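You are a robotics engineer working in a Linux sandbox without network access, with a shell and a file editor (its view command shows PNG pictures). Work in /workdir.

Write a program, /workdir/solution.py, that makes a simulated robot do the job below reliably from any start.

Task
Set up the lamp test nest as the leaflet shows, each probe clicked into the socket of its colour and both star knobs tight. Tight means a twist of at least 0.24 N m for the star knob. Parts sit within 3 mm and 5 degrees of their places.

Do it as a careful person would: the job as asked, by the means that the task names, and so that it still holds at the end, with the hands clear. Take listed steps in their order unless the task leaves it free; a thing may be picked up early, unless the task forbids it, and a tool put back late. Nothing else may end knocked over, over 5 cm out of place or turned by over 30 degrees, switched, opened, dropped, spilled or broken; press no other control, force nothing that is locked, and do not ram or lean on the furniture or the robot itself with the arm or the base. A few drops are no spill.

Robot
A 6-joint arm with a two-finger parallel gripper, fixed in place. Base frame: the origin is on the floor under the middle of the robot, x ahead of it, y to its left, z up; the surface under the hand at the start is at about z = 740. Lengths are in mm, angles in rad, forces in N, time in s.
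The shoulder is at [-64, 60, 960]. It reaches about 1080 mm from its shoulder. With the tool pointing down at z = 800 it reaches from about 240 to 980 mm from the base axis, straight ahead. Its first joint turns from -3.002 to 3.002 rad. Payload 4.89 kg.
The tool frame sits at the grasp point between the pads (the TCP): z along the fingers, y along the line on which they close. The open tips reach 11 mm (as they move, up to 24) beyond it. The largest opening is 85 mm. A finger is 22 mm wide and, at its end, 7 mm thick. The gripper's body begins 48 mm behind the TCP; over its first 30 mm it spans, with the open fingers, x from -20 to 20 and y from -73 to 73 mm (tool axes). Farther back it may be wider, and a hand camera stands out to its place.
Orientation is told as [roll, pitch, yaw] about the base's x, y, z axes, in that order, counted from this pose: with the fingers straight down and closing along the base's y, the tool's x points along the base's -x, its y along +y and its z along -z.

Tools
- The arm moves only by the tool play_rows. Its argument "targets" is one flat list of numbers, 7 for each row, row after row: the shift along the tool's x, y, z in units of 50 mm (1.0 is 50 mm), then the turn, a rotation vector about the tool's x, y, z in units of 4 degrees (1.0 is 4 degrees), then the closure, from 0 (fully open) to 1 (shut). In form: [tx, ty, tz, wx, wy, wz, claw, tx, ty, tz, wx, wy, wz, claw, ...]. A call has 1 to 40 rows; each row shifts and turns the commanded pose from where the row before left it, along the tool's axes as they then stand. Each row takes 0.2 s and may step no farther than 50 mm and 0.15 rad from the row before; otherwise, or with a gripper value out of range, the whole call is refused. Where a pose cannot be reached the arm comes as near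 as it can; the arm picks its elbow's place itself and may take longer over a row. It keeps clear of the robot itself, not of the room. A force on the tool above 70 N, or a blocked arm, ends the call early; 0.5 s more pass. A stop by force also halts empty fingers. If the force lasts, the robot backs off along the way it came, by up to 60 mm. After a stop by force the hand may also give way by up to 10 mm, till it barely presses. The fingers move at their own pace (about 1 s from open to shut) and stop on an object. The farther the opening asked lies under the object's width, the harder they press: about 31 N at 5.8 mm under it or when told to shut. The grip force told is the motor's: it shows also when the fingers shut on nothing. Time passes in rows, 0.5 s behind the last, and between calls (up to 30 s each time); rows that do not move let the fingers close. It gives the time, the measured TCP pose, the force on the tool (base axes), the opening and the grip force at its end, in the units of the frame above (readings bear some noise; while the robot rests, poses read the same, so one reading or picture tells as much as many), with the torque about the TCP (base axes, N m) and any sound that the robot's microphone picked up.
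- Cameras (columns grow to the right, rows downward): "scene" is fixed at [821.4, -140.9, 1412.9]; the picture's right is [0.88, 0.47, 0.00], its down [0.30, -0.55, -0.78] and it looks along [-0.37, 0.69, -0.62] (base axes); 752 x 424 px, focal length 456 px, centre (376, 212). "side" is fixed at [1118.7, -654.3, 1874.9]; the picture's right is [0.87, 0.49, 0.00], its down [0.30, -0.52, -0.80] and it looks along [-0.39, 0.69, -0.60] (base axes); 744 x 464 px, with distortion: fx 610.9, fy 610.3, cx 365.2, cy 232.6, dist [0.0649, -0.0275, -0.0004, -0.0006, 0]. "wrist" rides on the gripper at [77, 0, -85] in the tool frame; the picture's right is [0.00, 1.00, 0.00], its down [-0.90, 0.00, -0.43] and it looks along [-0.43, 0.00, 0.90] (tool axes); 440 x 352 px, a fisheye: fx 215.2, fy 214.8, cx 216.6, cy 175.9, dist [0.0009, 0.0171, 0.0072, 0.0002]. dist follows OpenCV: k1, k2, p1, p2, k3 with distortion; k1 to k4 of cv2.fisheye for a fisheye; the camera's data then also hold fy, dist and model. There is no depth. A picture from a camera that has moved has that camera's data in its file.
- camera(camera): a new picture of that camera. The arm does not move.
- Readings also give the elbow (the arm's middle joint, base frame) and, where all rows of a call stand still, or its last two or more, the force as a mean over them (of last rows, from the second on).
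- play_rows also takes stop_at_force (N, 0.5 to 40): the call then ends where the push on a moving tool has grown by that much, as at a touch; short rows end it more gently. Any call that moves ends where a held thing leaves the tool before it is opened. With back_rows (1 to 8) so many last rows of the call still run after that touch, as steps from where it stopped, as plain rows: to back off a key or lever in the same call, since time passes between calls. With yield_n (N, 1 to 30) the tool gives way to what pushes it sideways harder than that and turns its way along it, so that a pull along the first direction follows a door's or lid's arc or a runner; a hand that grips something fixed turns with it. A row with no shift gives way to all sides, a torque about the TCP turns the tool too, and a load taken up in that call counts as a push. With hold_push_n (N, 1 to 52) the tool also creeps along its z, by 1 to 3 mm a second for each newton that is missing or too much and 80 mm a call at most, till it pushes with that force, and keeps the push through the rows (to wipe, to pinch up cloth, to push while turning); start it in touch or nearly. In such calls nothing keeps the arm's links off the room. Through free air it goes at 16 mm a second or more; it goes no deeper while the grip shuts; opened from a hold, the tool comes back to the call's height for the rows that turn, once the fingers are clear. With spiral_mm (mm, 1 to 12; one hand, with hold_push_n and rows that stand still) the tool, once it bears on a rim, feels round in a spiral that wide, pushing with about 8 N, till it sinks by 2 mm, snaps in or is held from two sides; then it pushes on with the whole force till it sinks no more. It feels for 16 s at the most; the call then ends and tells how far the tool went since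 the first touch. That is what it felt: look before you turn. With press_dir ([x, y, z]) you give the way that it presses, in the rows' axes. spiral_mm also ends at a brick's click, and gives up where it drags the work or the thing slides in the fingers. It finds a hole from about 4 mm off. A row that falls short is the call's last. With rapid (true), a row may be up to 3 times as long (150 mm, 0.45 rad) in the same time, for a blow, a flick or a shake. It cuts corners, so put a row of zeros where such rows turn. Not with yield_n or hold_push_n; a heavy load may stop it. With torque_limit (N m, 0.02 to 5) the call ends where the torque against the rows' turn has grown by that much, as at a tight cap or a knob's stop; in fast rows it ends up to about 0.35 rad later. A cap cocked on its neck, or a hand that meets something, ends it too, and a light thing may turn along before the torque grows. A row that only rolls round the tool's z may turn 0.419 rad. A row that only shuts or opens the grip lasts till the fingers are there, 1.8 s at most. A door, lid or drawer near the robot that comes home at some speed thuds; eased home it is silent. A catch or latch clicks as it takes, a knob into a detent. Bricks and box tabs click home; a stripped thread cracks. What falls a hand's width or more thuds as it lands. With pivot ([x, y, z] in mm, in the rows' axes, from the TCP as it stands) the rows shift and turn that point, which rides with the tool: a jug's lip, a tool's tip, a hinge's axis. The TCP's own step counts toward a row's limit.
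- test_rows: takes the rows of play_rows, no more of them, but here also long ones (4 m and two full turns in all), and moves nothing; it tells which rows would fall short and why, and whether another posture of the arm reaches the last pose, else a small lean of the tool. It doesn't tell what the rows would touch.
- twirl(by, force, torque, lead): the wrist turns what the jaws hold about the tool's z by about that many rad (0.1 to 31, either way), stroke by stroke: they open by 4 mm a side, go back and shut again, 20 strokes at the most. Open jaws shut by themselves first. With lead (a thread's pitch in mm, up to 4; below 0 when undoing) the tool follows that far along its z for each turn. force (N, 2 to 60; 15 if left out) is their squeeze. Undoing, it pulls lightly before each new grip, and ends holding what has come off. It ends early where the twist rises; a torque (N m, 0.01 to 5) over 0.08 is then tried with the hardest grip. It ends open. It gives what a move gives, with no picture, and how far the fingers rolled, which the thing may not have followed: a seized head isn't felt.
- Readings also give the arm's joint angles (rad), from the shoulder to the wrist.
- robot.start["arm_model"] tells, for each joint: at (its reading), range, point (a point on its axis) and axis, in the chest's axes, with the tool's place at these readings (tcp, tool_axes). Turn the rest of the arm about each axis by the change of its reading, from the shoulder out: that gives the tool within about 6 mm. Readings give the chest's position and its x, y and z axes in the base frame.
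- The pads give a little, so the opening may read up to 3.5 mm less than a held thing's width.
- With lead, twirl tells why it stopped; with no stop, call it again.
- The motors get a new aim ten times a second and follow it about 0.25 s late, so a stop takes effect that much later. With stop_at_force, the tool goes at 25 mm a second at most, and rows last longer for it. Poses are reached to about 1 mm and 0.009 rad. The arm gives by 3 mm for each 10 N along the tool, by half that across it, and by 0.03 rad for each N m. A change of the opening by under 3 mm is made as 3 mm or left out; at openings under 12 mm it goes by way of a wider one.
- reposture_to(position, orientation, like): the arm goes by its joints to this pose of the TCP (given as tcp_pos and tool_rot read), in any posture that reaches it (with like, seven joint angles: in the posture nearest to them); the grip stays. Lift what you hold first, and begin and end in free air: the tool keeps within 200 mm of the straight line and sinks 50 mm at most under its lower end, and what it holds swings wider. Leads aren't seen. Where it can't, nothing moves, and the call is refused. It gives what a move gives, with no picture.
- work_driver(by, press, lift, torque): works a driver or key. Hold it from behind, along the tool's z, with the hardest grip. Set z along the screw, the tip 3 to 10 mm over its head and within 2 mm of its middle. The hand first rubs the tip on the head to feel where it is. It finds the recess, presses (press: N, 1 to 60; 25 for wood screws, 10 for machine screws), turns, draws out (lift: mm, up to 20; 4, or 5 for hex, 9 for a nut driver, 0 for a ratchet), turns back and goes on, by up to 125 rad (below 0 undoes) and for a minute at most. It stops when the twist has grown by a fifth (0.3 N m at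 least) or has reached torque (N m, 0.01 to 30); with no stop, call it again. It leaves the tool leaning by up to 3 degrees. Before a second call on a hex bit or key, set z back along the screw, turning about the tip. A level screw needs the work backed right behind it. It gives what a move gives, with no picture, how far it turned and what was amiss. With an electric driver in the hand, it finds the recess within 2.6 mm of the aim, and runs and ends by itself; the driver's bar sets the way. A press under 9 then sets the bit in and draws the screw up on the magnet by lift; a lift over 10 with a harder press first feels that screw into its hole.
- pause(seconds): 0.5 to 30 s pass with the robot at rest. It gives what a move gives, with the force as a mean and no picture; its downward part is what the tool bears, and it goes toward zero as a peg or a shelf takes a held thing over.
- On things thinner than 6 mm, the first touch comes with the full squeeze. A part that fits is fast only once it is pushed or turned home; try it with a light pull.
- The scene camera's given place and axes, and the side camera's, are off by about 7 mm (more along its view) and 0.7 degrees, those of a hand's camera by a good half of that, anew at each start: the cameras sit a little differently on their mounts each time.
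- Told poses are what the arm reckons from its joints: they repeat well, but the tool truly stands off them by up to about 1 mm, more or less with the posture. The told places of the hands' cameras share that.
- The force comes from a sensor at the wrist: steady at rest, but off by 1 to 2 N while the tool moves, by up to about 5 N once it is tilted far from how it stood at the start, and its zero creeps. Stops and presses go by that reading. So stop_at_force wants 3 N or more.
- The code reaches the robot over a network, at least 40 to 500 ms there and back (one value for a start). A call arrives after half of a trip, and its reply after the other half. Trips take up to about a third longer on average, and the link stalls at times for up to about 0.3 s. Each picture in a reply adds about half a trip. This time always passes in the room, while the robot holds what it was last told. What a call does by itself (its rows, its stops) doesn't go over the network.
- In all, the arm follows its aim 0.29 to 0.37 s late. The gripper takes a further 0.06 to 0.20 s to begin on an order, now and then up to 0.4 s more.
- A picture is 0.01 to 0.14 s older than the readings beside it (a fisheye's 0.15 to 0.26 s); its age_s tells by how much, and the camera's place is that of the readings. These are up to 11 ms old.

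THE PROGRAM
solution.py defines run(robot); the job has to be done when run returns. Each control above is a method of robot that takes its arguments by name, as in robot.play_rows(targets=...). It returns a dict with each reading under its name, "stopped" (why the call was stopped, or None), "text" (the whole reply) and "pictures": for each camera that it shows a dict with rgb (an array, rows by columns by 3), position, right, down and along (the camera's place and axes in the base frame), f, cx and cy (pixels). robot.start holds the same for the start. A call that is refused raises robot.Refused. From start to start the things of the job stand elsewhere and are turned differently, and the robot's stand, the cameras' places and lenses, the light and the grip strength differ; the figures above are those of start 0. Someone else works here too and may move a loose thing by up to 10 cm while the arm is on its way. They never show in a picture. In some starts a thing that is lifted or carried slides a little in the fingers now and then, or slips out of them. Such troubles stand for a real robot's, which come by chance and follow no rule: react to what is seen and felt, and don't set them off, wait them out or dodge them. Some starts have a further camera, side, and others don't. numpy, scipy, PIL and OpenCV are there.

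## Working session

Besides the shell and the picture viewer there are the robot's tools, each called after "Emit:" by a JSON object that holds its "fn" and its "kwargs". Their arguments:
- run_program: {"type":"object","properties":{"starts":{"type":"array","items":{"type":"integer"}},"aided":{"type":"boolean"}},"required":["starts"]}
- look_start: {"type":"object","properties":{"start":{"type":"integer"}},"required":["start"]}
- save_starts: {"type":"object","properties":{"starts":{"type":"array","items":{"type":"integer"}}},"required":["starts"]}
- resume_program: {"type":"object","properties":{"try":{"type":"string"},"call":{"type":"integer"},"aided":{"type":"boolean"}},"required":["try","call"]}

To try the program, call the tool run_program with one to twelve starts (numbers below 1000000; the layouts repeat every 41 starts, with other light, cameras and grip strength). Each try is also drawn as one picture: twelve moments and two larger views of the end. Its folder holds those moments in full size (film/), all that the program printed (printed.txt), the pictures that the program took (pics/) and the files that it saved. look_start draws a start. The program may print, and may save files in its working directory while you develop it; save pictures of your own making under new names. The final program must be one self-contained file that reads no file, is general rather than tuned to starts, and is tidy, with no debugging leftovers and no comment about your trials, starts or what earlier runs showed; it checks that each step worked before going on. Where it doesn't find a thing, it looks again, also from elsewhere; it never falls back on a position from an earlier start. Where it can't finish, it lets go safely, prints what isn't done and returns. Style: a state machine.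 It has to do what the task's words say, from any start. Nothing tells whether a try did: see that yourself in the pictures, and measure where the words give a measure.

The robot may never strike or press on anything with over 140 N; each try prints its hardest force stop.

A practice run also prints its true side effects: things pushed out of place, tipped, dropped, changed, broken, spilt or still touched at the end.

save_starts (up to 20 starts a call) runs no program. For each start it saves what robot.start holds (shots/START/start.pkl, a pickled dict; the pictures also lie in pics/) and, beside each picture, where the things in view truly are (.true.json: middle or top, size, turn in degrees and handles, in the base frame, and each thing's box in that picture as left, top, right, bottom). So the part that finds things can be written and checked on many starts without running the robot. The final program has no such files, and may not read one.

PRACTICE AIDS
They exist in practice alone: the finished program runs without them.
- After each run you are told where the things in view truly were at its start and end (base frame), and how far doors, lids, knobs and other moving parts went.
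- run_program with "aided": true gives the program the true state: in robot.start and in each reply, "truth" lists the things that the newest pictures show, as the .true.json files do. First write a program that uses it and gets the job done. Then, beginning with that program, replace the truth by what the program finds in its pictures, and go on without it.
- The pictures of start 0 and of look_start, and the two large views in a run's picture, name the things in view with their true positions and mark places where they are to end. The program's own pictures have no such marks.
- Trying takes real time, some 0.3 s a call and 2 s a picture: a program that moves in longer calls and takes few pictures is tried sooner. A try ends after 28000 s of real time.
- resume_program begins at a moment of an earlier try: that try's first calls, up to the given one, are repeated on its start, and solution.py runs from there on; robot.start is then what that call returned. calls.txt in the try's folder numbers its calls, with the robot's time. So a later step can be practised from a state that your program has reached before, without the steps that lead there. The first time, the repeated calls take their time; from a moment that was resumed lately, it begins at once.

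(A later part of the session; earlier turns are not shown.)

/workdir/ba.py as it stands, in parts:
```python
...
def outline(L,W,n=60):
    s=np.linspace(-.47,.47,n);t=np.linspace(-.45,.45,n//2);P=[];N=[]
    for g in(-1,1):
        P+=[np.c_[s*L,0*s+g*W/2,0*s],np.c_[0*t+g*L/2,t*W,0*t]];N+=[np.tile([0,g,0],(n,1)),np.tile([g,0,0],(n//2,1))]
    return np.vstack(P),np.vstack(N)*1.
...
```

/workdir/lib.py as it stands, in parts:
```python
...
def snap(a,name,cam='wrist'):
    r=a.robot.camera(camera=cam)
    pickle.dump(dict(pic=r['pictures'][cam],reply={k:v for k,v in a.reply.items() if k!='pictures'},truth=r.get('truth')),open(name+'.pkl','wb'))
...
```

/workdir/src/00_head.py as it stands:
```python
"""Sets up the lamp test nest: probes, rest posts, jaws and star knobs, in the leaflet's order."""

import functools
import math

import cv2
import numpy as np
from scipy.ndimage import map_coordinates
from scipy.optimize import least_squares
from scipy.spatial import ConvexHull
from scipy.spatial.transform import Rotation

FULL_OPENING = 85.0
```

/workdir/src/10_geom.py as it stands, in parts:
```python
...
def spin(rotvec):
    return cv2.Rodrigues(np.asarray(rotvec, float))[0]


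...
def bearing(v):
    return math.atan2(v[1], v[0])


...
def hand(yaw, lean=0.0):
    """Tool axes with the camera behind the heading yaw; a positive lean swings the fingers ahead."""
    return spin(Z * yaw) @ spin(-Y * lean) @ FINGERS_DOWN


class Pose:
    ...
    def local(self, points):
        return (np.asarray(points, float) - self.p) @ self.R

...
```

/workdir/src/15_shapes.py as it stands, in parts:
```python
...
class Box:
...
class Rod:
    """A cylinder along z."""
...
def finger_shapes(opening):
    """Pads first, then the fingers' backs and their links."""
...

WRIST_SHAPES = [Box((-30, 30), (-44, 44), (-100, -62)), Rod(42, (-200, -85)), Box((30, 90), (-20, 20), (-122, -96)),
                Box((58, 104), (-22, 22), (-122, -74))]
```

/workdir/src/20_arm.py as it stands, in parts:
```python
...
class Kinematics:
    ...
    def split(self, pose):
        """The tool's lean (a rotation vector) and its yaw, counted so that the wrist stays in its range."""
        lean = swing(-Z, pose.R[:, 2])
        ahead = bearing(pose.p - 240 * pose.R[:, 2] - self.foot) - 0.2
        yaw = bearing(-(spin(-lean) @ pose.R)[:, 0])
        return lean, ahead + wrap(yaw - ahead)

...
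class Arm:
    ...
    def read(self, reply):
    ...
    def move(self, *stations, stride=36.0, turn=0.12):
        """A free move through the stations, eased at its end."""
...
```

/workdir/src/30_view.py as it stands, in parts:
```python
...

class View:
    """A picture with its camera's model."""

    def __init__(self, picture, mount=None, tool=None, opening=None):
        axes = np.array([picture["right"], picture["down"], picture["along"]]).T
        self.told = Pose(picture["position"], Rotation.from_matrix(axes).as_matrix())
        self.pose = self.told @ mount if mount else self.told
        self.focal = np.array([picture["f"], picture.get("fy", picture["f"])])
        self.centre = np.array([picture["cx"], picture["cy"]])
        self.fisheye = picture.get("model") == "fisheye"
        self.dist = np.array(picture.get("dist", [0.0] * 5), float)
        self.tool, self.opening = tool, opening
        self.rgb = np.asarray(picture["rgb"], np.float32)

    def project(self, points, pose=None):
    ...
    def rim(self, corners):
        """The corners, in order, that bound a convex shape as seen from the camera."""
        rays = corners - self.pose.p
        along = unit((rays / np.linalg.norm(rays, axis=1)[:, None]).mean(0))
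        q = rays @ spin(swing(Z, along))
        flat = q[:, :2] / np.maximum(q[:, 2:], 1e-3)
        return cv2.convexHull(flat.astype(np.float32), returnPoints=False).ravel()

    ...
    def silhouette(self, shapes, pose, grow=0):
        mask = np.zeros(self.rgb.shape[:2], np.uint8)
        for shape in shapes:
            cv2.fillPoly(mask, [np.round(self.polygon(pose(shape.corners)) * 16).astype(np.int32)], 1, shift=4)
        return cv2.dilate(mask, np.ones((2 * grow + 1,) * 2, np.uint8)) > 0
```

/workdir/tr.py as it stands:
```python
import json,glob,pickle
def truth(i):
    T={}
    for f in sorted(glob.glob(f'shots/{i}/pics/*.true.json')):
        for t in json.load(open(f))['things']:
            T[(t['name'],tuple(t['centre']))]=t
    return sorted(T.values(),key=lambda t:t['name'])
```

View /workdir/v/a.png

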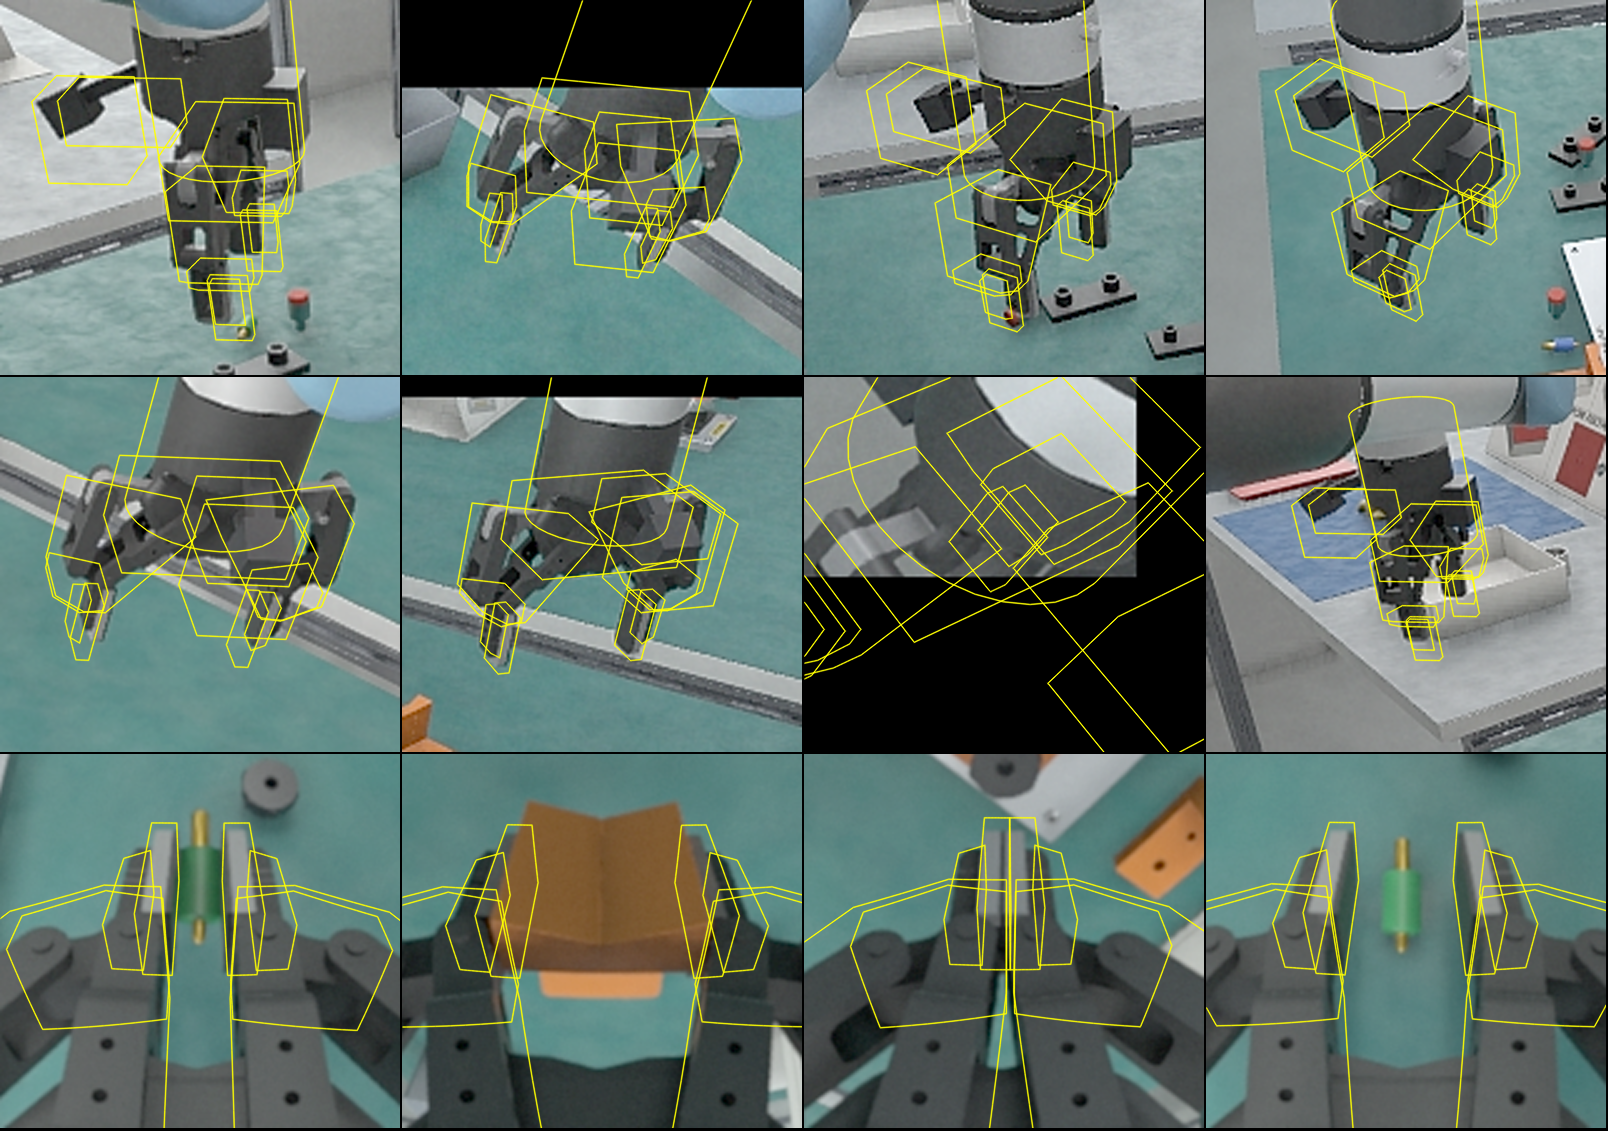

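```bash
cd /workdir; python3 - <<'E'
import re
s=open('src/15_shapes.py').read()
s=s[:s.index('WRIST_SHAPES')]+'''WRIST_SHAPES = [Box((-30, 30), (-44, 44), (-100, -62)), Rod(42, (-200, -82)), Box((-52, -30), (-18, 18), (-122, -78)),
                Box((30, 85), (-16, 16), (-128, -100)), Box((62, 102), (-17, 17), (-120, -76))]
'''
open('src/15_shapes.py','w').write(s)
E
python3 - <<'E'
from lib import *
for i in range(0,60,3):
    s=pickle.load(open(f'shots/{i}/start.pkl','rb'));o=''
    for c in ('wrist','scene','side'):
        im=s['pictures'][c]['rgb'].astype(float).reshape(-1,3);m=(im[:,1]>1.25*im[:,0])&(im[:,1]>30)&(abs(im[:,2]/(im[:,1]+1)-.95)<.2)
        t=np.median(im[m],0);g=(abs(im[:,1]/(im[:,0]+1)-1)<.2)&(im[:,1]>70);w=np.median(im[g],0)
        o+=' | %3d %.2f %.2f  w %3d %.2f %.2f'%(t[1],t[0]/t[1],t[2]/t[1],w[1],w[0]/w[1],w[2]/w[1])
    print(i,o)
E
```

```text
0  | 102 0.56 0.96  w 112 0.95 0.97 |  95 0.57 0.99  w 109 0.95 1.00 | 101 0.60 0.98  w 112 0.96 0.99
3  | 107 0.57 0.96  w 123 0.97 0.97 |  86 0.59 0.95  w 105 0.98 0.97 |  97 0.56 0.97  w 116 0.94 1.00
6  |  97 0.57 0.95  w 104 0.97 0.97 |  93 0.54 0.96  w 110 0.98 0.98 |  98 0.54 0.97  w 114 0.96 0.98
9  | 105 0.54 0.97  w 155 0.95 1.01 |  87 0.59 0.95  w 118 0.97 0.97 |  87 0.53 0.97  w 109 0.95 0.99
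12  |  97 0.56 0.94  w 112 0.96 0.95 |  92 0.53 0.96  w 120 0.95 0.96 | 101 0.56 0.96  w 116 0.94 0.98
15  | 103 0.55 0.95  w 115 0.97 0.97 |  92 0.58 0.95  w 106 0.97 0.97 |  86 0.55 0.95  w 122 0.98 0.98
18  | 104 0.56 0.96  w 118 0.95 0.97 |  87 0.56 0.98  w 107 0.93 1.00 | 110 0.55 0.96  w 123 0.97 0.98
21  | 107 0.56 0.96  w 140 0.96 0.98 |  91 0.57 0.97  w 106 0.95 0.99 |  91 0.55 0.91  w 121 0.99 0.96
24  | 100 0.56 0.99  w 117 0.94 1.00 |  93 0.60 0.95  w 120 0.99 0.98 |  98 0.51 1.00  w 126 0.91 1.01
27  | 125 0.58 0.96  w 141 0.96 0.97 |  79 0.59 0.92  w  95 1.02 0.95 | 101 0.56 0.93  w 117 0.99 0.95
30  |  97 0.56 0.96  w 114 0.96 0.97 |  87 0.51 1.03  w 112 0.86 1.05 | 102 0.53 0.99  w 124 0.93 1.00
33  | 111 0.58 0.92  w 114 1.01 0.94 |  84 0.61 0.94  w  94 0.99 0.95 |  95 0.56 0.95  w 123 0.98 0.97
36  |  88 0.62 0.90  w 102 1.07 0.92 |  77 0.53 0.97  w 125 0.98 1.01 |  79 0.54 1.00  w 112 0.93 1.02
39  | 118 0.56 0.97  w 136 0.95 0.99 |  88 0.57 0.94  w 101 0.94 0.96 |  97 0.54 0.96  w 117 0.93 0.97
42  | 103 0.57 0.95  w 125 0.96 0.96 |  96 0.56 0.98  w 131 0.95 0.99 |  85 0.53 0.95  w 106 0.96 0.98
45  | 113 0.55 0.97  w 128 0.94 0.98 |  92 0.57 0.96  w 111 0.96 0.97 | 110 0.56 0.97  w 122 0.95 0.99
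48  | 114 0.57 0.92  w 124 1.00 0.94 | 100 0.61 0.93  w 117 0.98 0.96 |  85 0.55 0.92  w 120 0.99 0.93
51  | 107 0.59 0.93  w 119 0.98 0.93 |  93 0.57 0.95  w 107 0.97 0.97 |  93 0.54 0.96  w 112 0.96 0.97
54  |  89 0.57 0.94  w 107 0.99 0.96 |  80 0.54 0.99  w 114 0.97 1.03 |  92 0.54 0.95  w 115 0.97 0.97
57  | 111 0.56 0.97  w 126 0.94 0.98 |  98 0.56 1.02  w 112 0.94 1.03 |  94 0.53 1.01  w 124 0.95 1.03
```

```bash
cd /workdir; python3 - <<'E'
s=open('src/30_view.py').read()
s=s.replace('''        self.rgb = np.asarray(picture["rgb"], np.float32)
''','''        self.rgb = balanced(np.asarray(picture["rgb"], np.float32))
        self.soft = cv2.GaussianBlur(self.rgb, (0, 0), 0.7)
        self.masks = {}

    @property
    def clear(self):
        """The pixels that show the room, not the hand or the lens's dark rim."""
        if "clear" not in self.masks:
            rows, columns = np.indices(self.rgb.shape[:2])
            clear = (rows > 1) & (columns > 1) & (rows < rows.max() - 1) & (columns < columns.max() - 1)
            if self.fisheye:
                clear &= np.hypot(columns - self.centre[0], rows - self.centre[1]) < 1.02 * self.focal[0]
                clear &= rows < self.centre[1] + 0.58 * self.focal[1]
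                clear &= ~self.silhouette(finger_shapes(round(self.opening)), self.tool, 3 if self.mount else 12)
            self.masks["clear"] = clear
        return self.masks["clear"]

    def shows(self, paint):
        """The pixels of that paint."""
        if paint not in self.masks:
            if "hsv" not in self.masks:
                self.masks["hsv"] = cv2.split(cv2.cvtColor(self.soft, cv2.COLOR_RGB2HSV))
            self.masks[paint] = PAINTS[paint].test(*self.masks["hsv"])
        return self.masks[paint]

    def sample(self, image, pixels, order=1):
        return map_coordinates(image, [pixels[..., 1], pixels[..., 0]], order=order, output=np.float32, prefilter=False)
''')
s=s.replace("self.tool, self.opening = tool, opening","self.mount, self.tool, self.opening = mount, tool, opening")
s=s.replace('''class View:''','''Paint = collections.namedtuple("Paint", "test edge")


def hue(low, high, saturation):
    return lambda h, s, v: ((h - low) % 360 < high - low) & (s > saturation) & (v > 18)


# test: which pixels have the paint; edge: a mix of red, green and blue that drops at its outline.
PAINTS = {
    "mat": Paint(hue(158, 196, 0.2), (-1, 0.5, 0.5)),
    "blue": Paint(hue(203, 245, 0.45), (0, -1, 1)),
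    "green": Paint(hue(95, 155, 0.38), (0, 1, -1)),
    "yellow": Paint(hue(36, 85, 0.4), (0.3, 0.7, -1)),
    "gold": Paint(hue(30, 110, 0.25), (0.7, 0.3, -1)),
    "orange": Paint(hue(15, 38, 0.45), (1, 0, -1)),
    "red": Paint(hue(-20, 13, 0.4), (1, -1, 0)),
    "white": Paint(lambda h, s, v: (s < 0.2) & (v > 70), (1, 0, 0)),
    "black": Paint(lambda h, s, v: ((s < 0.22) & (v < 105)) | (v < 32), (0, -1, 0)),
}
MAT_COLOUR = np.array([58.0, 100.0, 98.0], np.float32)


def balanced(rgb):
    """Takes out exposure and colour cast, by the bench's green mat."""
    red, green, blue = rgb[::3, ::3].reshape(-1, 3).T
    mat = (green > 1.3 * red) & (green > 30) & (np.abs(blue - 0.96 * green) < 0.2 * green)
    if mat.sum() < 300:
        return rgb
    return rgb * (MAT_COLOUR / np.median([red[mat], green[mat], blue[mat]], axis=1)).astype(np.float32)


class View:''')
s+='''

class Chart:
    """A top-down map of a level, put together from pictures."""

    def __init__(self, frame, u, v, cell):
        self.frame, self.cell, self.corner = frame, cell, np.array([u[0], v[0]], float)
        grid = np.stack(np.meshgrid(np.arange(*u, cell), np.arange(*v, cell)), -1)
        self.shape = grid.shape[:2]
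        self.points = frame(np.c_[grid.reshape(-1, 2), np.zeros(grid.size // 2)])

    def shares(self, views, z, paints):
        """For each paint the share of the views that show it at each cell, and the weight of those views."""
        points = np.c_[self.points[:, :2], np.full(len(self.points), z)]
        total, sums = np.zeros(self.shape), np.zeros((len(paints),) + self.shape)
        for view in views:
            pixels = view.project(points).astype(np.float32).reshape(self.shape + (2,))

            def spread(mask):
                return cv2.remap(mask.astype(np.float32), pixels, None, cv2.INTER_LINEAR)

            reach = np.linalg.norm(points - view.pose.p, axis=1).reshape(self.shape)
            weight = spread(view.clear) * (view.focal[0] / reach * (view.pose.p[2] - z) / reach) ** 3
            total += weight
            sums += [weight * spread(view.shows(paint)) for paint in paints]
        return sums / (total + 1e-6), total

    def match(self, layers, yaws):
        """Slides patterns, given as (map, points, weight), over the chart; gives each cell's best score and yaw."""
        best, turned = np.full(self.shape, -9.0), np.zeros(self.shape)
        half = int(max(np.linalg.norm(points, axis=1).max() for _, points, _ in layers) / self.cell) + 2
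        for yaw in yaws:
            score = 0
            for layer, points, weight in layers:
                kernel = np.zeros((2 * half + 1,) * 2, np.float32)
                cells = np.round(points @ spin(Z * yaw)[:2, :2].T / self.cell).astype(int) + half
                np.add.at(kernel, (cells[:, 1], cells[:, 0]), weight / len(points))
                score = score + cv2.filter2D(layer.astype(np.float32), -1, kernel, borderType=cv2.BORDER_CONSTANT)
            turned[score > best] = yaw
            best = np.maximum(best, score)
        return best, turned

    def peaks(self, best, turned, z, count, apart):
        """The best matches as (score, pose)."""
        best, found = best.ravel().copy(), []
        for _ in range(count):
            i = best.argmax()
            found.append((best[i], Pose([*self.points[i, :2], z], self.frame.R @ spin(Z * turned.ravel()[i]))))
            best[np.linalg.norm(self.points - self.points[i], axis=1) < apart] = -9
        return found


def patch(u, v, step=2.0):
    """Points that fill a rectangle."""
    return np.stack(np.meshgrid(np.arange(u[0], u[1] + 0.1, step), np.arange(v[0], v[1] + 0.1, step)), -1).reshape(-1, 2)


def border(half_u, half_v, gap, width):
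    """Points in a band round a rectangle."""
    points = patch((-half_u - gap - width, half_u + gap + width), (-half_v - gap - width, half_v + gap + width))
    return points[(np.abs(points) > [half_u + gap, half_v + gap]).any(1)]
'''
open('src/30_view.py','w').write(s)
E
sed -i 's/^import functools/import collections\nimport functools/' src/00_head.py
cat > src/40_plate.py <<'E'
# ---------------------------------------------------------------- the plate

def spot_plate(views, mat_z):
    """The plate's rough pose: a white oblong on the mat with a blue, a yellow and a green socket."""
    chart = Chart(Pose(np.zeros(3)), (-300, 1200), (-900, 1200), 5.0)
    found = []
    for view in views:
        (white, mat), _ = chart.shares([view], mat_z + PLATE_THICK, ["white", "mat"])
        colours, _ = chart.shares([view], mat_z + PLATE_THICK + 10, COLOURS)
        layers = [(white, patch((-165, 165), (-55, 55), 5), 0.4), (mat, border(172, 62, 8, 16), 0.4)]
        for colour, (u, v) in zip(colours, SOCKETS):
            layers.append((cv2.dilate(colour, np.ones((3, 3))), np.array([[u, v]]), 0.2 / 3))
        found += chart.peaks(*chart.match(layers, np.radians(np.arange(0, 360, 5))), mat_z + PLATE_THICK, 1, 1)
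    score, pose = max(found, key=lambda match: match[0])
    return pose if score > 0.75 else None
E
cat > src/16_parts.py <<'E'
PLATE_THICK = 16.0
COLOURS = ("blue", "yellow", "green")
SOCKETS = ((-34.0, 28.0), (0.0, 28.0), (34.0, 28.0))
E
cat > t1.py <<'E'
from lib import *
from tr import truth
import time
allp={}
for i in range(60):
    s=pickle.load(open(f'shots/{i}/start.pkl','rb'));t=time.time()
    vs=[View(s['pictures'][c]) for c in ('scene','side')]
    r=[spot_plate([v],740) for v in vs]
    if i<12 or None in r: print(i,[None if p is None else (p.p[:2].round(),round(np.degrees(bearing(p.R[:,0])))) for p in r],round(time.time()-t,1))
    p=r[0] or r[1]
    if p and i<41:
        allp.setdefault('plate',[]).append([*p.p[:2],np.degrees(bearing(p.R[:,0]))])
        for t in truth(i): allp.setdefault(t['name'].split()[-1],[]).append(p.local(t['centre']))
for k,v in allp.items(): print(k,np.min(v,0).round(),np.max(v,0).round())
E
python3 t1.py
```

```text
0 [(array([485., 580.]), -45), (array([495., 580.]), -45)] 5.2
1 [(array([490., 485.]), -45), (array([485., 515.]), -45)] 5.4
2 [(array([645., 415.]), -45), (array([640., 425.]), -45)] 5.4
3 [(array([590., 460.]), -45), (array([610., 440.]), -45)] 5.4
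4 [(array([495., 420.]), -45), (array([485., 430.]), -45)] 5.3
5 [(array([605., 445.]), -45), (array([590., 455.]), -45)] 5.5
6 [(array([555., 585.]), -45), (array([525., 585.]), -45)] 5.8
7 [(array([645., 510.]), -45), (array([635., 490.]), -45)] 5.0
8 [(array([555., 350.]), -45), (array([540., 355.]), -45)] 5.0
9 [(array([480., 580.]), -45), (array([495., 575.]), -45)] 5.0
10 [(array([625., 540.]), -45), (array([605., 525.]), -45)] 5.3
11 [(array([590., 400.]), -45), (array([615., 395.]), -45)] 5.4
37 [(array([465., 485.]), -45), None] 5.4
plate [440. 340. -45.] [645. 600. -45.]
probe [-440. -148.   -9.] [ 94. 193.   2.]
jaw [ -37. -214.    9.] [479. 252.   9.]
post [-443. -183.   -6.] [-16. 158.   3.]
knob [ -24. -227.   -5.] [479. 267.  -5.]
rack [-342.  -74.   -4.] [-211.  131.   -4.]
leaflet [ 63. 296. 117.] [ 63. 296. 117.]
```

```bash
cd /workdir; cat > solution.py <<'E'
import sys; sys.path.insert(0,'/workdir')
from lib import *
CAM=np.array([77,0,-85.]); AL=np.array([-.43,0,.9])
def gaze(target,dist,yaw,lean):
    R=hand(yaw,lean); return Pose(target-R@(CAM+AL*dist),R)
def run(robot):
    a=Arm(robot); d=np.radians
    P=spot_plate([View(robot.start['pictures']['scene'])],740); y=bearing(P.R[:,1])
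    pickle.dump(dict(start=robot.start,plate=(P.p,P.R)),open('start.pkl','wb'))
    def look(n,g):
        a.move(g); snap(a,n)
    for i,(yaw,lean,dist) in enumerate([(0,0,230),(0,20,210),(90,0,230),(90,-20,250),(-90,0,230),(0,-22,240)]):
        look('c%d'%i,gaze(P([0,0,0]),dist,y+d(yaw),d(lean)))
    for i,(u,v) in enumerate([(0,-130),(-330,-110),(-300,120),(0,130),(330,130),(330,-110)]):
        look('s%d'%i,gaze(P([u,v,-16]),350,y,d(-5 if v>0 else -18)))
E
```

```text
(no output)
```

Emit:
{"fn": "run_program", "kwargs": {"starts": [1,3,5,7,8,10,19,27], "aided": true}}

```text
start 1: the program ran to its end; ended at 43 s after 24 calls; force stops 0; side effects: none; picture: runs/012_start1/film.png
truly, at the start (base frame, mm): rest post middle [209.0, 817.0, 759.0], turned -53.0 degrees; nest jaw middle [685.0, 265.0, 765.0], turned 156.0 degrees; rest post middle [462.0, 727.0, 759.0], turned 96.0 degrees; nest jaw middle [808.0, 432.0, 765.0], turned -15.0 degrees; blue test probe middle [306.0, 526.0, 747.0], turned -134.0 degrees; yellow test probe middle [330.0, 591.0, 752.0], turned 150.0 degrees; green test probe middle [309.0, 830.0, 747.0], turned -125.0 degrees; star knob middle [765.0, 282.0, 751.0], turned -44.0 degrees; star knob middle [642.0, 543.0, 751.0], turned -109.0 degrees; post rack middle [272.0, 746.0, 752.0], turned -45.0 degrees; probe rack middle [336.0, 682.0, 752.0], turned -45.0 degrees
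truly, at the end (base frame, mm): rest post middle [209.0, 817.0, 759.0], turned -53.0 degrees; nest jaw middle [685.0, 265.0, 765.0], turned 156.0 degrees; rest post middle [462.0, 727.0, 759.0], turned 96.0 degrees; nest jaw middle [808.0, 432.0, 765.0], turned -15.0 degrees; blue test probe middle [306.0, 526.0, 747.0], turned -134.0 degrees; yellow test probe middle [330.0, 591.0, 752.0], turned 150.0 degrees; green test probe middle [309.0, 830.0, 747.0], turned -125.0 degrees; star knob middle [765.0, 282.0, 751.0], turned -44.0 degrees; star knob middle [642.0, 543.0, 751.0], turned -109.0 degrees

start 3: the program ran to its end; ended at 52 s after 24 calls; force stops 0; side effects: none; picture: runs/012_start3/film.png
truly, at the start (base frame, mm): rest post middle [357.0, 807.0, 759.0], turned 88.0 degrees; nest jaw middle [888.0, 296.0, 765.0], turned -106.0 degrees; rest post middle [382.0, 659.0, 759.0], turned 121.0 degrees; nest jaw middle [797.0, 170.0, 765.0], turned -101.0 degrees; blue test probe middle [498.0, 774.0, 747.0], turned 123.0 degrees; yellow test probe middle [452.0, 584.0, 747.0], turned 18.0 degrees; green test probe middle [540.0, 413.0, 747.0], turned -74.0 degrees; star knob middle [724.0, 523.0, 751.0], turned 64.0 degrees; star knob middle [959.0, 349.0, 751.0], turned 72.0 degrees; probe rack middle [451.0, 644.0, 752.0], turned -48.0 degrees; post rack middle [378.0, 711.0, 752.0], turned -45.0 degrees
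truly, at the end (base frame, mm): rest post middle [357.0, 807.0, 759.0], turned 88.0 degrees; nest jaw middle [888.0, 296.0, 765.0], turned -106.0 degrees; rest post middle [382.0, 659.0, 759.0], turned 121.0 degrees; nest jaw middle [797.0, 170.0, 765.0], turned -101.0 degrees; blue test probe middle [498.0, 774.0, 747.0], turned 123.0 degrees; yellow test probe middle [452.0, 584.0, 747.0], turned 18.0 degrees; green test probe middle [540.0, 413.0, 747.0], turned -74.0 degrees; star knob middle [724.0, 523.0, 751.0], turned 64.0 degrees; star knob middle [959.0, 349.0, 751.0], turned 72.0 degrees

start 5: the program ran to its end; ended at 42 s after 24 calls; force stops 0; side effects: none; picture: runs/012_start5/film.png
truly, at the start (base frame, mm): rest post middle [608.0, 648.0, 759.0], turned -146.0 degrees; nest jaw middle [832.0, 215.0, 765.0], turned 105.0 degrees; rest post middle [314.0, 775.0, 759.0], turned -144.0 degrees; nest jaw middle [766.0, 307.0, 765.0], turned 160.0 degrees; blue test probe middle [373.0, 501.0, 747.0], turned 144.0 degrees; yellow test probe middle [465.0, 597.0, 747.0], turned -12.0 degrees; green test probe middle [483.0, 744.0, 747.0], turned 169.0 degrees; star knob middle [963.0, 253.0, 751.0], turned 27.0 degrees; star knob middle [583.0, 344.0, 751.0], turned -114.0 degrees; probe rack middle [406.0, 576.0, 752.0], turned -28.0 degrees
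truly, at the end (base frame, mm): rest post middle [608.0, 648.0, 759.0], turned -146.0 degrees; nest jaw middle [832.0, 215.0, 765.0], turned 105.0 degrees; rest post middle [314.0, 775.0, 759.0], turned -144.0 degrees; nest jaw middle [766.0, 307.0, 765.0], turned 160.0 degrees; blue test probe middle [373.0, 501.0, 747.0], turned 144.0 degrees; yellow test probe middle [465.0, 597.0, 747.0], turned -12.0 degrees; green test probe middle [483.0, 744.0, 747.0], turned 169.0 degrees; star knob middle [963.0, 253.0, 751.0], turned 27.0 degrees; star knob middle [583.0, 344.0, 751.0], turned -114.0 degrees

start 7: the program ran to its end; ended at 44 s after 24 calls; force stops 0; side effects: none; picture: runs/012_start7/film.png
truly, at the start (base frame, mm): rest post middle [606.0, 738.0, 759.0], turned 128.0 degrees; nest jaw middle [870.0, 278.0, 765.0], turned 36.0 degrees; rest post middle [281.0, 615.0, 750.0], turned -19.0 degrees; nest jaw middle [1005.0, 257.0, 765.0], turned 131.0 degrees; blue test probe middle [558.0, 771.0, 747.0], turned 55.0 degrees; yellow test probe middle [541.0, 811.0, 747.0], turned -63.0 degrees; green test probe middle [484.0, 508.0, 747.0], turned 59.0 degrees; star knob middle [816.0, 480.0, 751.0], turned -79.0 degrees; star knob middle [624.0, 362.0, 751.0], turned 74.0 degrees
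truly, at the end (base frame, mm): rest post middle [606.0, 738.0, 759.0], turned 128.0 degrees; nest jaw middle [870.0, 278.0, 765.0], turned 36.0 degrees; rest post middle [281.0, 615.0, 750.0], turned -19.0 degrees; nest jaw middle [1005.0, 257.0, 765.0], turned 131.0 degrees; blue test probe middle [558.0, 771.0, 747.0], turned 55.0 degrees; yellow test probe middle [541.0, 811.0, 747.0], turned -63.0 degrees; green test probe middle [484.0, 508.0, 747.0], turned 59.0 degrees; star knob middle [816.0, 480.0, 751.0], turned -79.0 degrees; star knob middle [624.0, 362.0, 751.0], turned 74.0 degrees; leaflet middle [903.0, 613.0, 873.0], turned -40.0 degrees

start 8: the program ran to its end; ended at 43 s after 24 calls; force stops 0; side effects: none; picture: runs/012_start8/film.png
truly, at the start (base frame, mm): rest post middle [385.0, 367.0, 759.0], turned -39.0 degrees; nest jaw middle [643.0, 126.0, 765.0], turned 60.0 degrees; rest post middle [315.0, 439.0, 759.0], turned -137.0 degrees; nest jaw middle [782.0, -44.0, 765.0], turned -49.0 degrees; blue test probe middle [422.0, 532.0, 750.0], turned 143.0 degrees; yellow test probe middle [562.0, 485.0, 747.0], turned -104.0 degrees; green test probe middle [419.0, 605.0, 747.0], turned 59.0 degrees; star knob middle [494.0, 190.0, 751.0], turned -101.0 degrees; star knob middle [796.0, 305.0, 751.0], turned -3.0 degrees
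truly, at the end (base frame, mm): rest post middle [385.0, 367.0, 759.0], turned -39.0 degrees; nest jaw middle [643.0, 126.0, 765.0], turned 60.0 degrees; rest post middle [315.0, 439.0, 759.0], turned -137.0 degrees; nest jaw middle [782.0, -44.0, 765.0], turned -49.0 degrees; blue test probe middle [422.0, 532.0, 750.0], turned 143.0 degrees; yellow test probe middle [562.0, 485.0, 747.0], turned -104.0 degrees; green test probe middle [419.0, 605.0, 747.0], turned 59.0 degrees; star knob middle [494.0, 190.0, 751.0], turned -101.0 degrees; star knob middle [796.0, 305.0, 751.0], turned -3.0 degrees

start 10: the program ran to its end; ended at 50 s after 24 calls; force stops 0; side effects: none; picture: runs/012_start10/film.png
truly, at the start (base frame, mm): rest post middle [418.0, 537.0, 759.0], turned 149.0 degrees; nest jaw middle [724.0, 346.0, 765.0], turned 171.0 degrees; rest post middle [542.0, 762.0, 759.0], turned 89.0 degrees; nest jaw middle [886.0, 412.0, 765.0], turned 100.0 degrees; blue test probe middle [497.0, 693.0, 758.0], turned 155.0 degrees; yellow test probe middle [337.0, 672.0, 747.0], turned 73.0 degrees; green test probe middle [453.0, 792.0, 747.0], turned -113.0 degrees; star knob middle [828.0, 517.0, 751.0], turned 75.0 degrees; star knob middle [686.0, 208.0, 751.0], turned -150.0 degrees
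truly, at the end (base frame, mm): rest post middle [418.0, 537.0, 759.0], turned 149.0 degrees; nest jaw middle [724.0, 346.0, 765.0], turned 171.0 degrees; rest post middle [542.0, 762.0, 759.0], turned 89.0 degrees; nest jaw middle [886.0, 412.0, 765.0], turned 100.0 degrees; blue test probe middle [497.0, 693.0, 758.0], turned 155.0 degrees; yellow test probe middle [337.0, 672.0, 747.0], turned 73.0 degrees; green test probe middle [453.0, 792.0, 747.0], turned -113.0 degrees; star knob middle [828.0, 517.0, 751.0], turned 75.0 degrees; star knob middle [686.0, 208.0, 751.0], turned -150.0 degrees

start 19: the program ran to its end; ended at 44 s after 24 calls; force stops 0; side effects: none; picture: runs/012_start19/film.png
truly, at the start (base frame, mm): rest post middle [483.0, 715.0, 759.0], turned 8.0 degrees; nest jaw middle [668.0, 302.0, 765.0], turned -122.0 degrees; rest post middle [274.0, 621.0, 759.0], turned -18.0 degrees; nest jaw middle [771.0, 357.0, 765.0], turned -98.0 degrees; blue test probe middle [401.0, 471.0, 747.0], turned 127.0 degrees; yellow test probe middle [448.0, 744.0, 747.0], turned 90.0 degrees; green test probe middle [300.0, 542.0, 757.0], turned 88.0 degrees; star knob middle [575.0, 130.0, 751.0], turned -133.0 degrees; star knob middle [404.0, 324.0, 751.0], turned 40.0 degrees; probe rack middle [309.0, 576.0, 752.0], turned -40.0 degrees; post rack middle [308.0, 711.0, 752.0], turned -45.0 degrees
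truly, at the end (base frame, mm): rest post middle [483.0, 715.0, 759.0], turned 8.0 degrees; nest jaw middle [668.0, 302.0, 765.0], turned -122.0 degrees; rest post middle [274.0, 621.0, 759.0], turned -18.0 degrees; nest jaw middle [771.0, 357.0, 765.0], turned -98.0 degrees; blue test probe middle [401.0, 471.0, 747.0], turned 127.0 degrees; yellow test probe middle [448.0, 744.0, 747.0], turned 90.0 degrees; green test probe middle [300.0, 542.0, 757.0], turned 88.0 degrees; star knob middle [575.0, 130.0, 751.0], turned -133.0 degrees; star knob middle [404.0, 324.0, 751.0], turned 40.0 degrees

start 27: the program ran to its end; ended at 43 s after 24 calls; force stops 0; side effects: none; picture: runs/012_start27/film.png
truly, at the start (base frame, mm): rest post middle [595.0, 740.0, 750.0], turned 133.0 degrees; nest jaw middle [603.0, 444.0, 765.0], turned 121.0 degrees; rest post middle [506.0, 565.0, 759.0], turned -89.0 degrees; nest jaw middle [749.0, 283.0, 765.0], turned 123.0 degrees; blue test probe middle [305.0, 796.0, 747.0], turned 174.0 degrees; yellow test probe middle [540.0, 826.0, 747.0], turned 58.0 degrees; green test probe middle [455.0, 743.0, 750.0], turned 153.0 degrees; star knob middle [766.0, 574.0, 751.0], turned 150.0 degrees; star knob middle [800.0, 402.0, 751.0], turned -106.0 degrees; probe rack middle [457.0, 710.0, 752.0], turned -60.0 degrees
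truly, at the end (base frame, mm): rest post middle [595.0, 740.0, 750.0], turned 133.0 degrees; nest jaw middle [603.0, 444.0, 765.0], turned 121.0 degrees; rest post middle [506.0, 565.0, 759.0], turned -89.0 degrees; nest jaw middle [749.0, 283.0, 765.0], turned 123.0 degrees; blue test probe middle [305.0, 796.0, 747.0], turned 174.0 degrees; yellow test probe middle [540.0, 826.0, 747.0], turned 58.0 degrees; green test probe middle [455.0, 743.0, 750.0], turned 153.0 degrees; star knob middle [766.0, 574.0, 751.0], turned 150.0 degrees; star knob middle [800.0, 402.0, 751.0], turned -106.0 degrees
```

```bash
cd /workdir; ls; wc -l src/*.py lib.py; cat src/00_head.py src/10_geom.py src/15_shapes.py src/16_parts.py
```

```text
__pycache__
ba.py
lib.py
lib0.py
m1.py
m2.py
m3.py
pics
runs
shots
show.py
solution.py
src
start0
t1.py
tr.py
v
x0.npy
   14 src/00_head.py
   72 src/10_geom.py
   76 src/15_shapes.py
    3 src/16_parts.py
  138 src/20_arm.py
  176 src/30_view.py
   15 src/40_plate.py
   24 lib.py
  518 total
"""Sets up the lamp test nest: probes, rest posts, jaws and star knobs, in the leaflet's order."""

import collections
import functools
import math

import cv2
import numpy as np
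from scipy.ndimage import map_coordinates
from scipy.optimize import least_squares
from scipy.spatial import ConvexHull
from scipy.spatial.transform import Rotation

FULL_OPENING = 85.0
# ---------------------------------------------------------------- geometry

X, Y, Z = np.eye(3)
FINGERS_DOWN = np.diag([-1.0, 1.0, -1.0])


def unit(v):
    return v / max(np.linalg.norm(v), 1e-12)


def spin(rotvec):
    return cv2.Rodrigues(np.asarray(rotvec, float))[0]


def rotvec_of(R):
    return Rotation.from_matrix(R).as_rotvec()


def heading(angle):
    return np.array([math.cos(angle), math.sin(angle), 0.0])


def bearing(v):
    return math.atan2(v[1], v[0])


def wrap(angle):
    return (angle + math.pi) % (2 * math.pi) - math.pi


def swing(a, b):
    """The smallest rotation vector that takes direction a to direction b."""
    axis = np.cross(a, b)
    return unit(axis) * math.atan2(np.linalg.norm(axis), a @ b)


def span(a, b):
    """Distance on the bench's plane."""
    return math.hypot(a[0] - b[0], a[1] - b[1])


def hand(yaw, lean=0.0):
    """Tool axes with the camera behind the heading yaw; a positive lean swings the fingers ahead."""
    return spin(Z * yaw) @ spin(-Y * lean) @ FINGERS_DOWN


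class Pose:
    def __init__(self, p, R=None):
        self.p = np.array(p, float)
        self.R = np.eye(3) if R is None else np.array(R, float)

    def __matmul__(self, other):
        return Pose(self.p + self.R @ other.p, self.R @ other.R)

    def __call__(self, points):
        return np.asarray(points, float) @ self.R.T + self.p

    def inv(self):
        return Pose(-self.R.T @ self.p, self.R.T)

    def local(self, points):
        return (np.asarray(points, float) - self.p) @ self.R

    def shifted(self, by):
        return Pose(self.p + by, self.R)

    def at_height(self, z):
        return Pose([self.p[0], self.p[1], z], self.R)

    def nudged(self, step):
        """Shifted by step[:3] and turned about its own origin by step[3:]."""
        return Pose(self.p + step[:3], spin(step[3:]) @ self.R)
# ---------------------------------------------------------------- shapes

class Box:
    def __init__(self, x, y, z, paint=None):
        bounds = np.array([x, y, z], float)
        self.middle, self.half = bounds.mean(1), np.abs(np.diff(bounds)).ravel() / 2
        self.corners = np.array([[a, b, c] for a in x for b in y for c in z], float)
        self.paint = paint

    def distance(self, points):
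        over = np.abs(points - self.middle) - self.half
        return np.linalg.norm(np.maximum(over, 0), axis=1) + np.minimum(over.max(1), 0)


class Rod:
    """A cylinder along z."""

    def __init__(self, radius, z, paint=None, at=(0.0, 0.0)):
        self.radius, self.half = radius, (z[1] - z[0]) / 2
        self.middle = np.array([*at, (z[0] + z[1]) / 2])
        ring = np.array([heading(a) for a in np.arange(32) * math.pi / 16]) * radius
        self.corners = np.vstack([ring - Z * self.half, ring + Z * self.half]) + self.middle
        self.paint = paint

    def distance(self, points):
        off = points - self.middle
        over = np.c_[np.hypot(off[:, 0], off[:, 1]) - self.radius, np.abs(off[:, 2]) - self.half]
        return np.linalg.norm(np.maximum(over, 0), axis=1) + np.minimum(over.max(1), 0)


class Hull:
    """The convex hull of some corners."""

    def __init__(self, corners, paint=None):
        self.corners = np.array(corners, float)
        self.planes = np.unique(ConvexHull(self.corners).equations.round(6), axis=0)
        self.middle = self.corners.mean(0)
        self.paint = paint

    def distance(self, points):
        return (points @ self.planes[:, :3].T + self.planes[:, 3]).max(1)


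def skin(shape, spacing):
    """Points spread over a shape's surface."""
    points = []
    for a, b, c in shape.corners[ConvexHull(shape.corners).simplices]:
        n = math.ceil(max(np.linalg.norm(b - a), np.linalg.norm(c - a), np.linalg.norm(c - b)) / spacing * 2)
        i, j = np.triu_indices(n + 1)
        points.append(a + np.outer(i, b - a) / n + np.outer(j - i, c - a) / n)
    points = np.vstack(points)
    points = points[np.argsort(-np.linalg.norm(points - shape.middle, axis=1))]
    return points[np.unique(np.floor(points / spacing), axis=0, return_index=True)[1]]


def tip_reach(opening):
    """How far the fingertips stand beyond the TCP; they swing on links 57.5 mm long."""
    return math.sqrt(57.5 ** 2 - (opening / 2 - 5.5) ** 2) - 32.9


@functools.lru_cache(maxsize=None)
def finger_shapes(opening):
    """Pads first, then the fingers' backs and their links."""
    gap, tip = opening / 2, tip_reach(opening)
    elbow = 56 + opening / 5
    sections = [
        (11, [(gap, tip), (gap + 7.5, tip), (gap, tip - 39), (gap + 7.5, tip - 39)]),
        (8, [(gap + 7, tip - 10), (gap + 14, tip - 14), (gap + 15, tip - 40), (gap + 7, tip - 40)]),
        (15, [(gap + 1, tip - 38), (gap + 14, tip - 36), (gap + 31, tip - 46), (gap + 31, tip - 56), (gap + 1, tip - 50)]),
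        (20, [(gap + 1, tip - 40), (gap + 13, tip - 40), (gap + 31, tip - 50), (elbow, -64), (elbow, -92), (7, -80)])]
    return [Hull([[x, side * y, z] for x in (-half, half) for y, z in outline])
            for half, outline in sections for side in (-1, 1)]


WRIST_SHAPES = [Box((-30, 30), (-44, 44), (-100, -62)), Rod(42, (-200, -82)), Box((-52, -30), (-18, 18), (-122, -78)),
                Box((30, 85), (-16, 16), (-128, -100)), Box((62, 102), (-17, 17), (-120, -76))]
PLATE_THICK = 16.0
COLOURS = ("blue", "yellow", "green")
SOCKETS = ((-34.0, 28.0), (0.0, 28.0), (34.0, 28.0))
```

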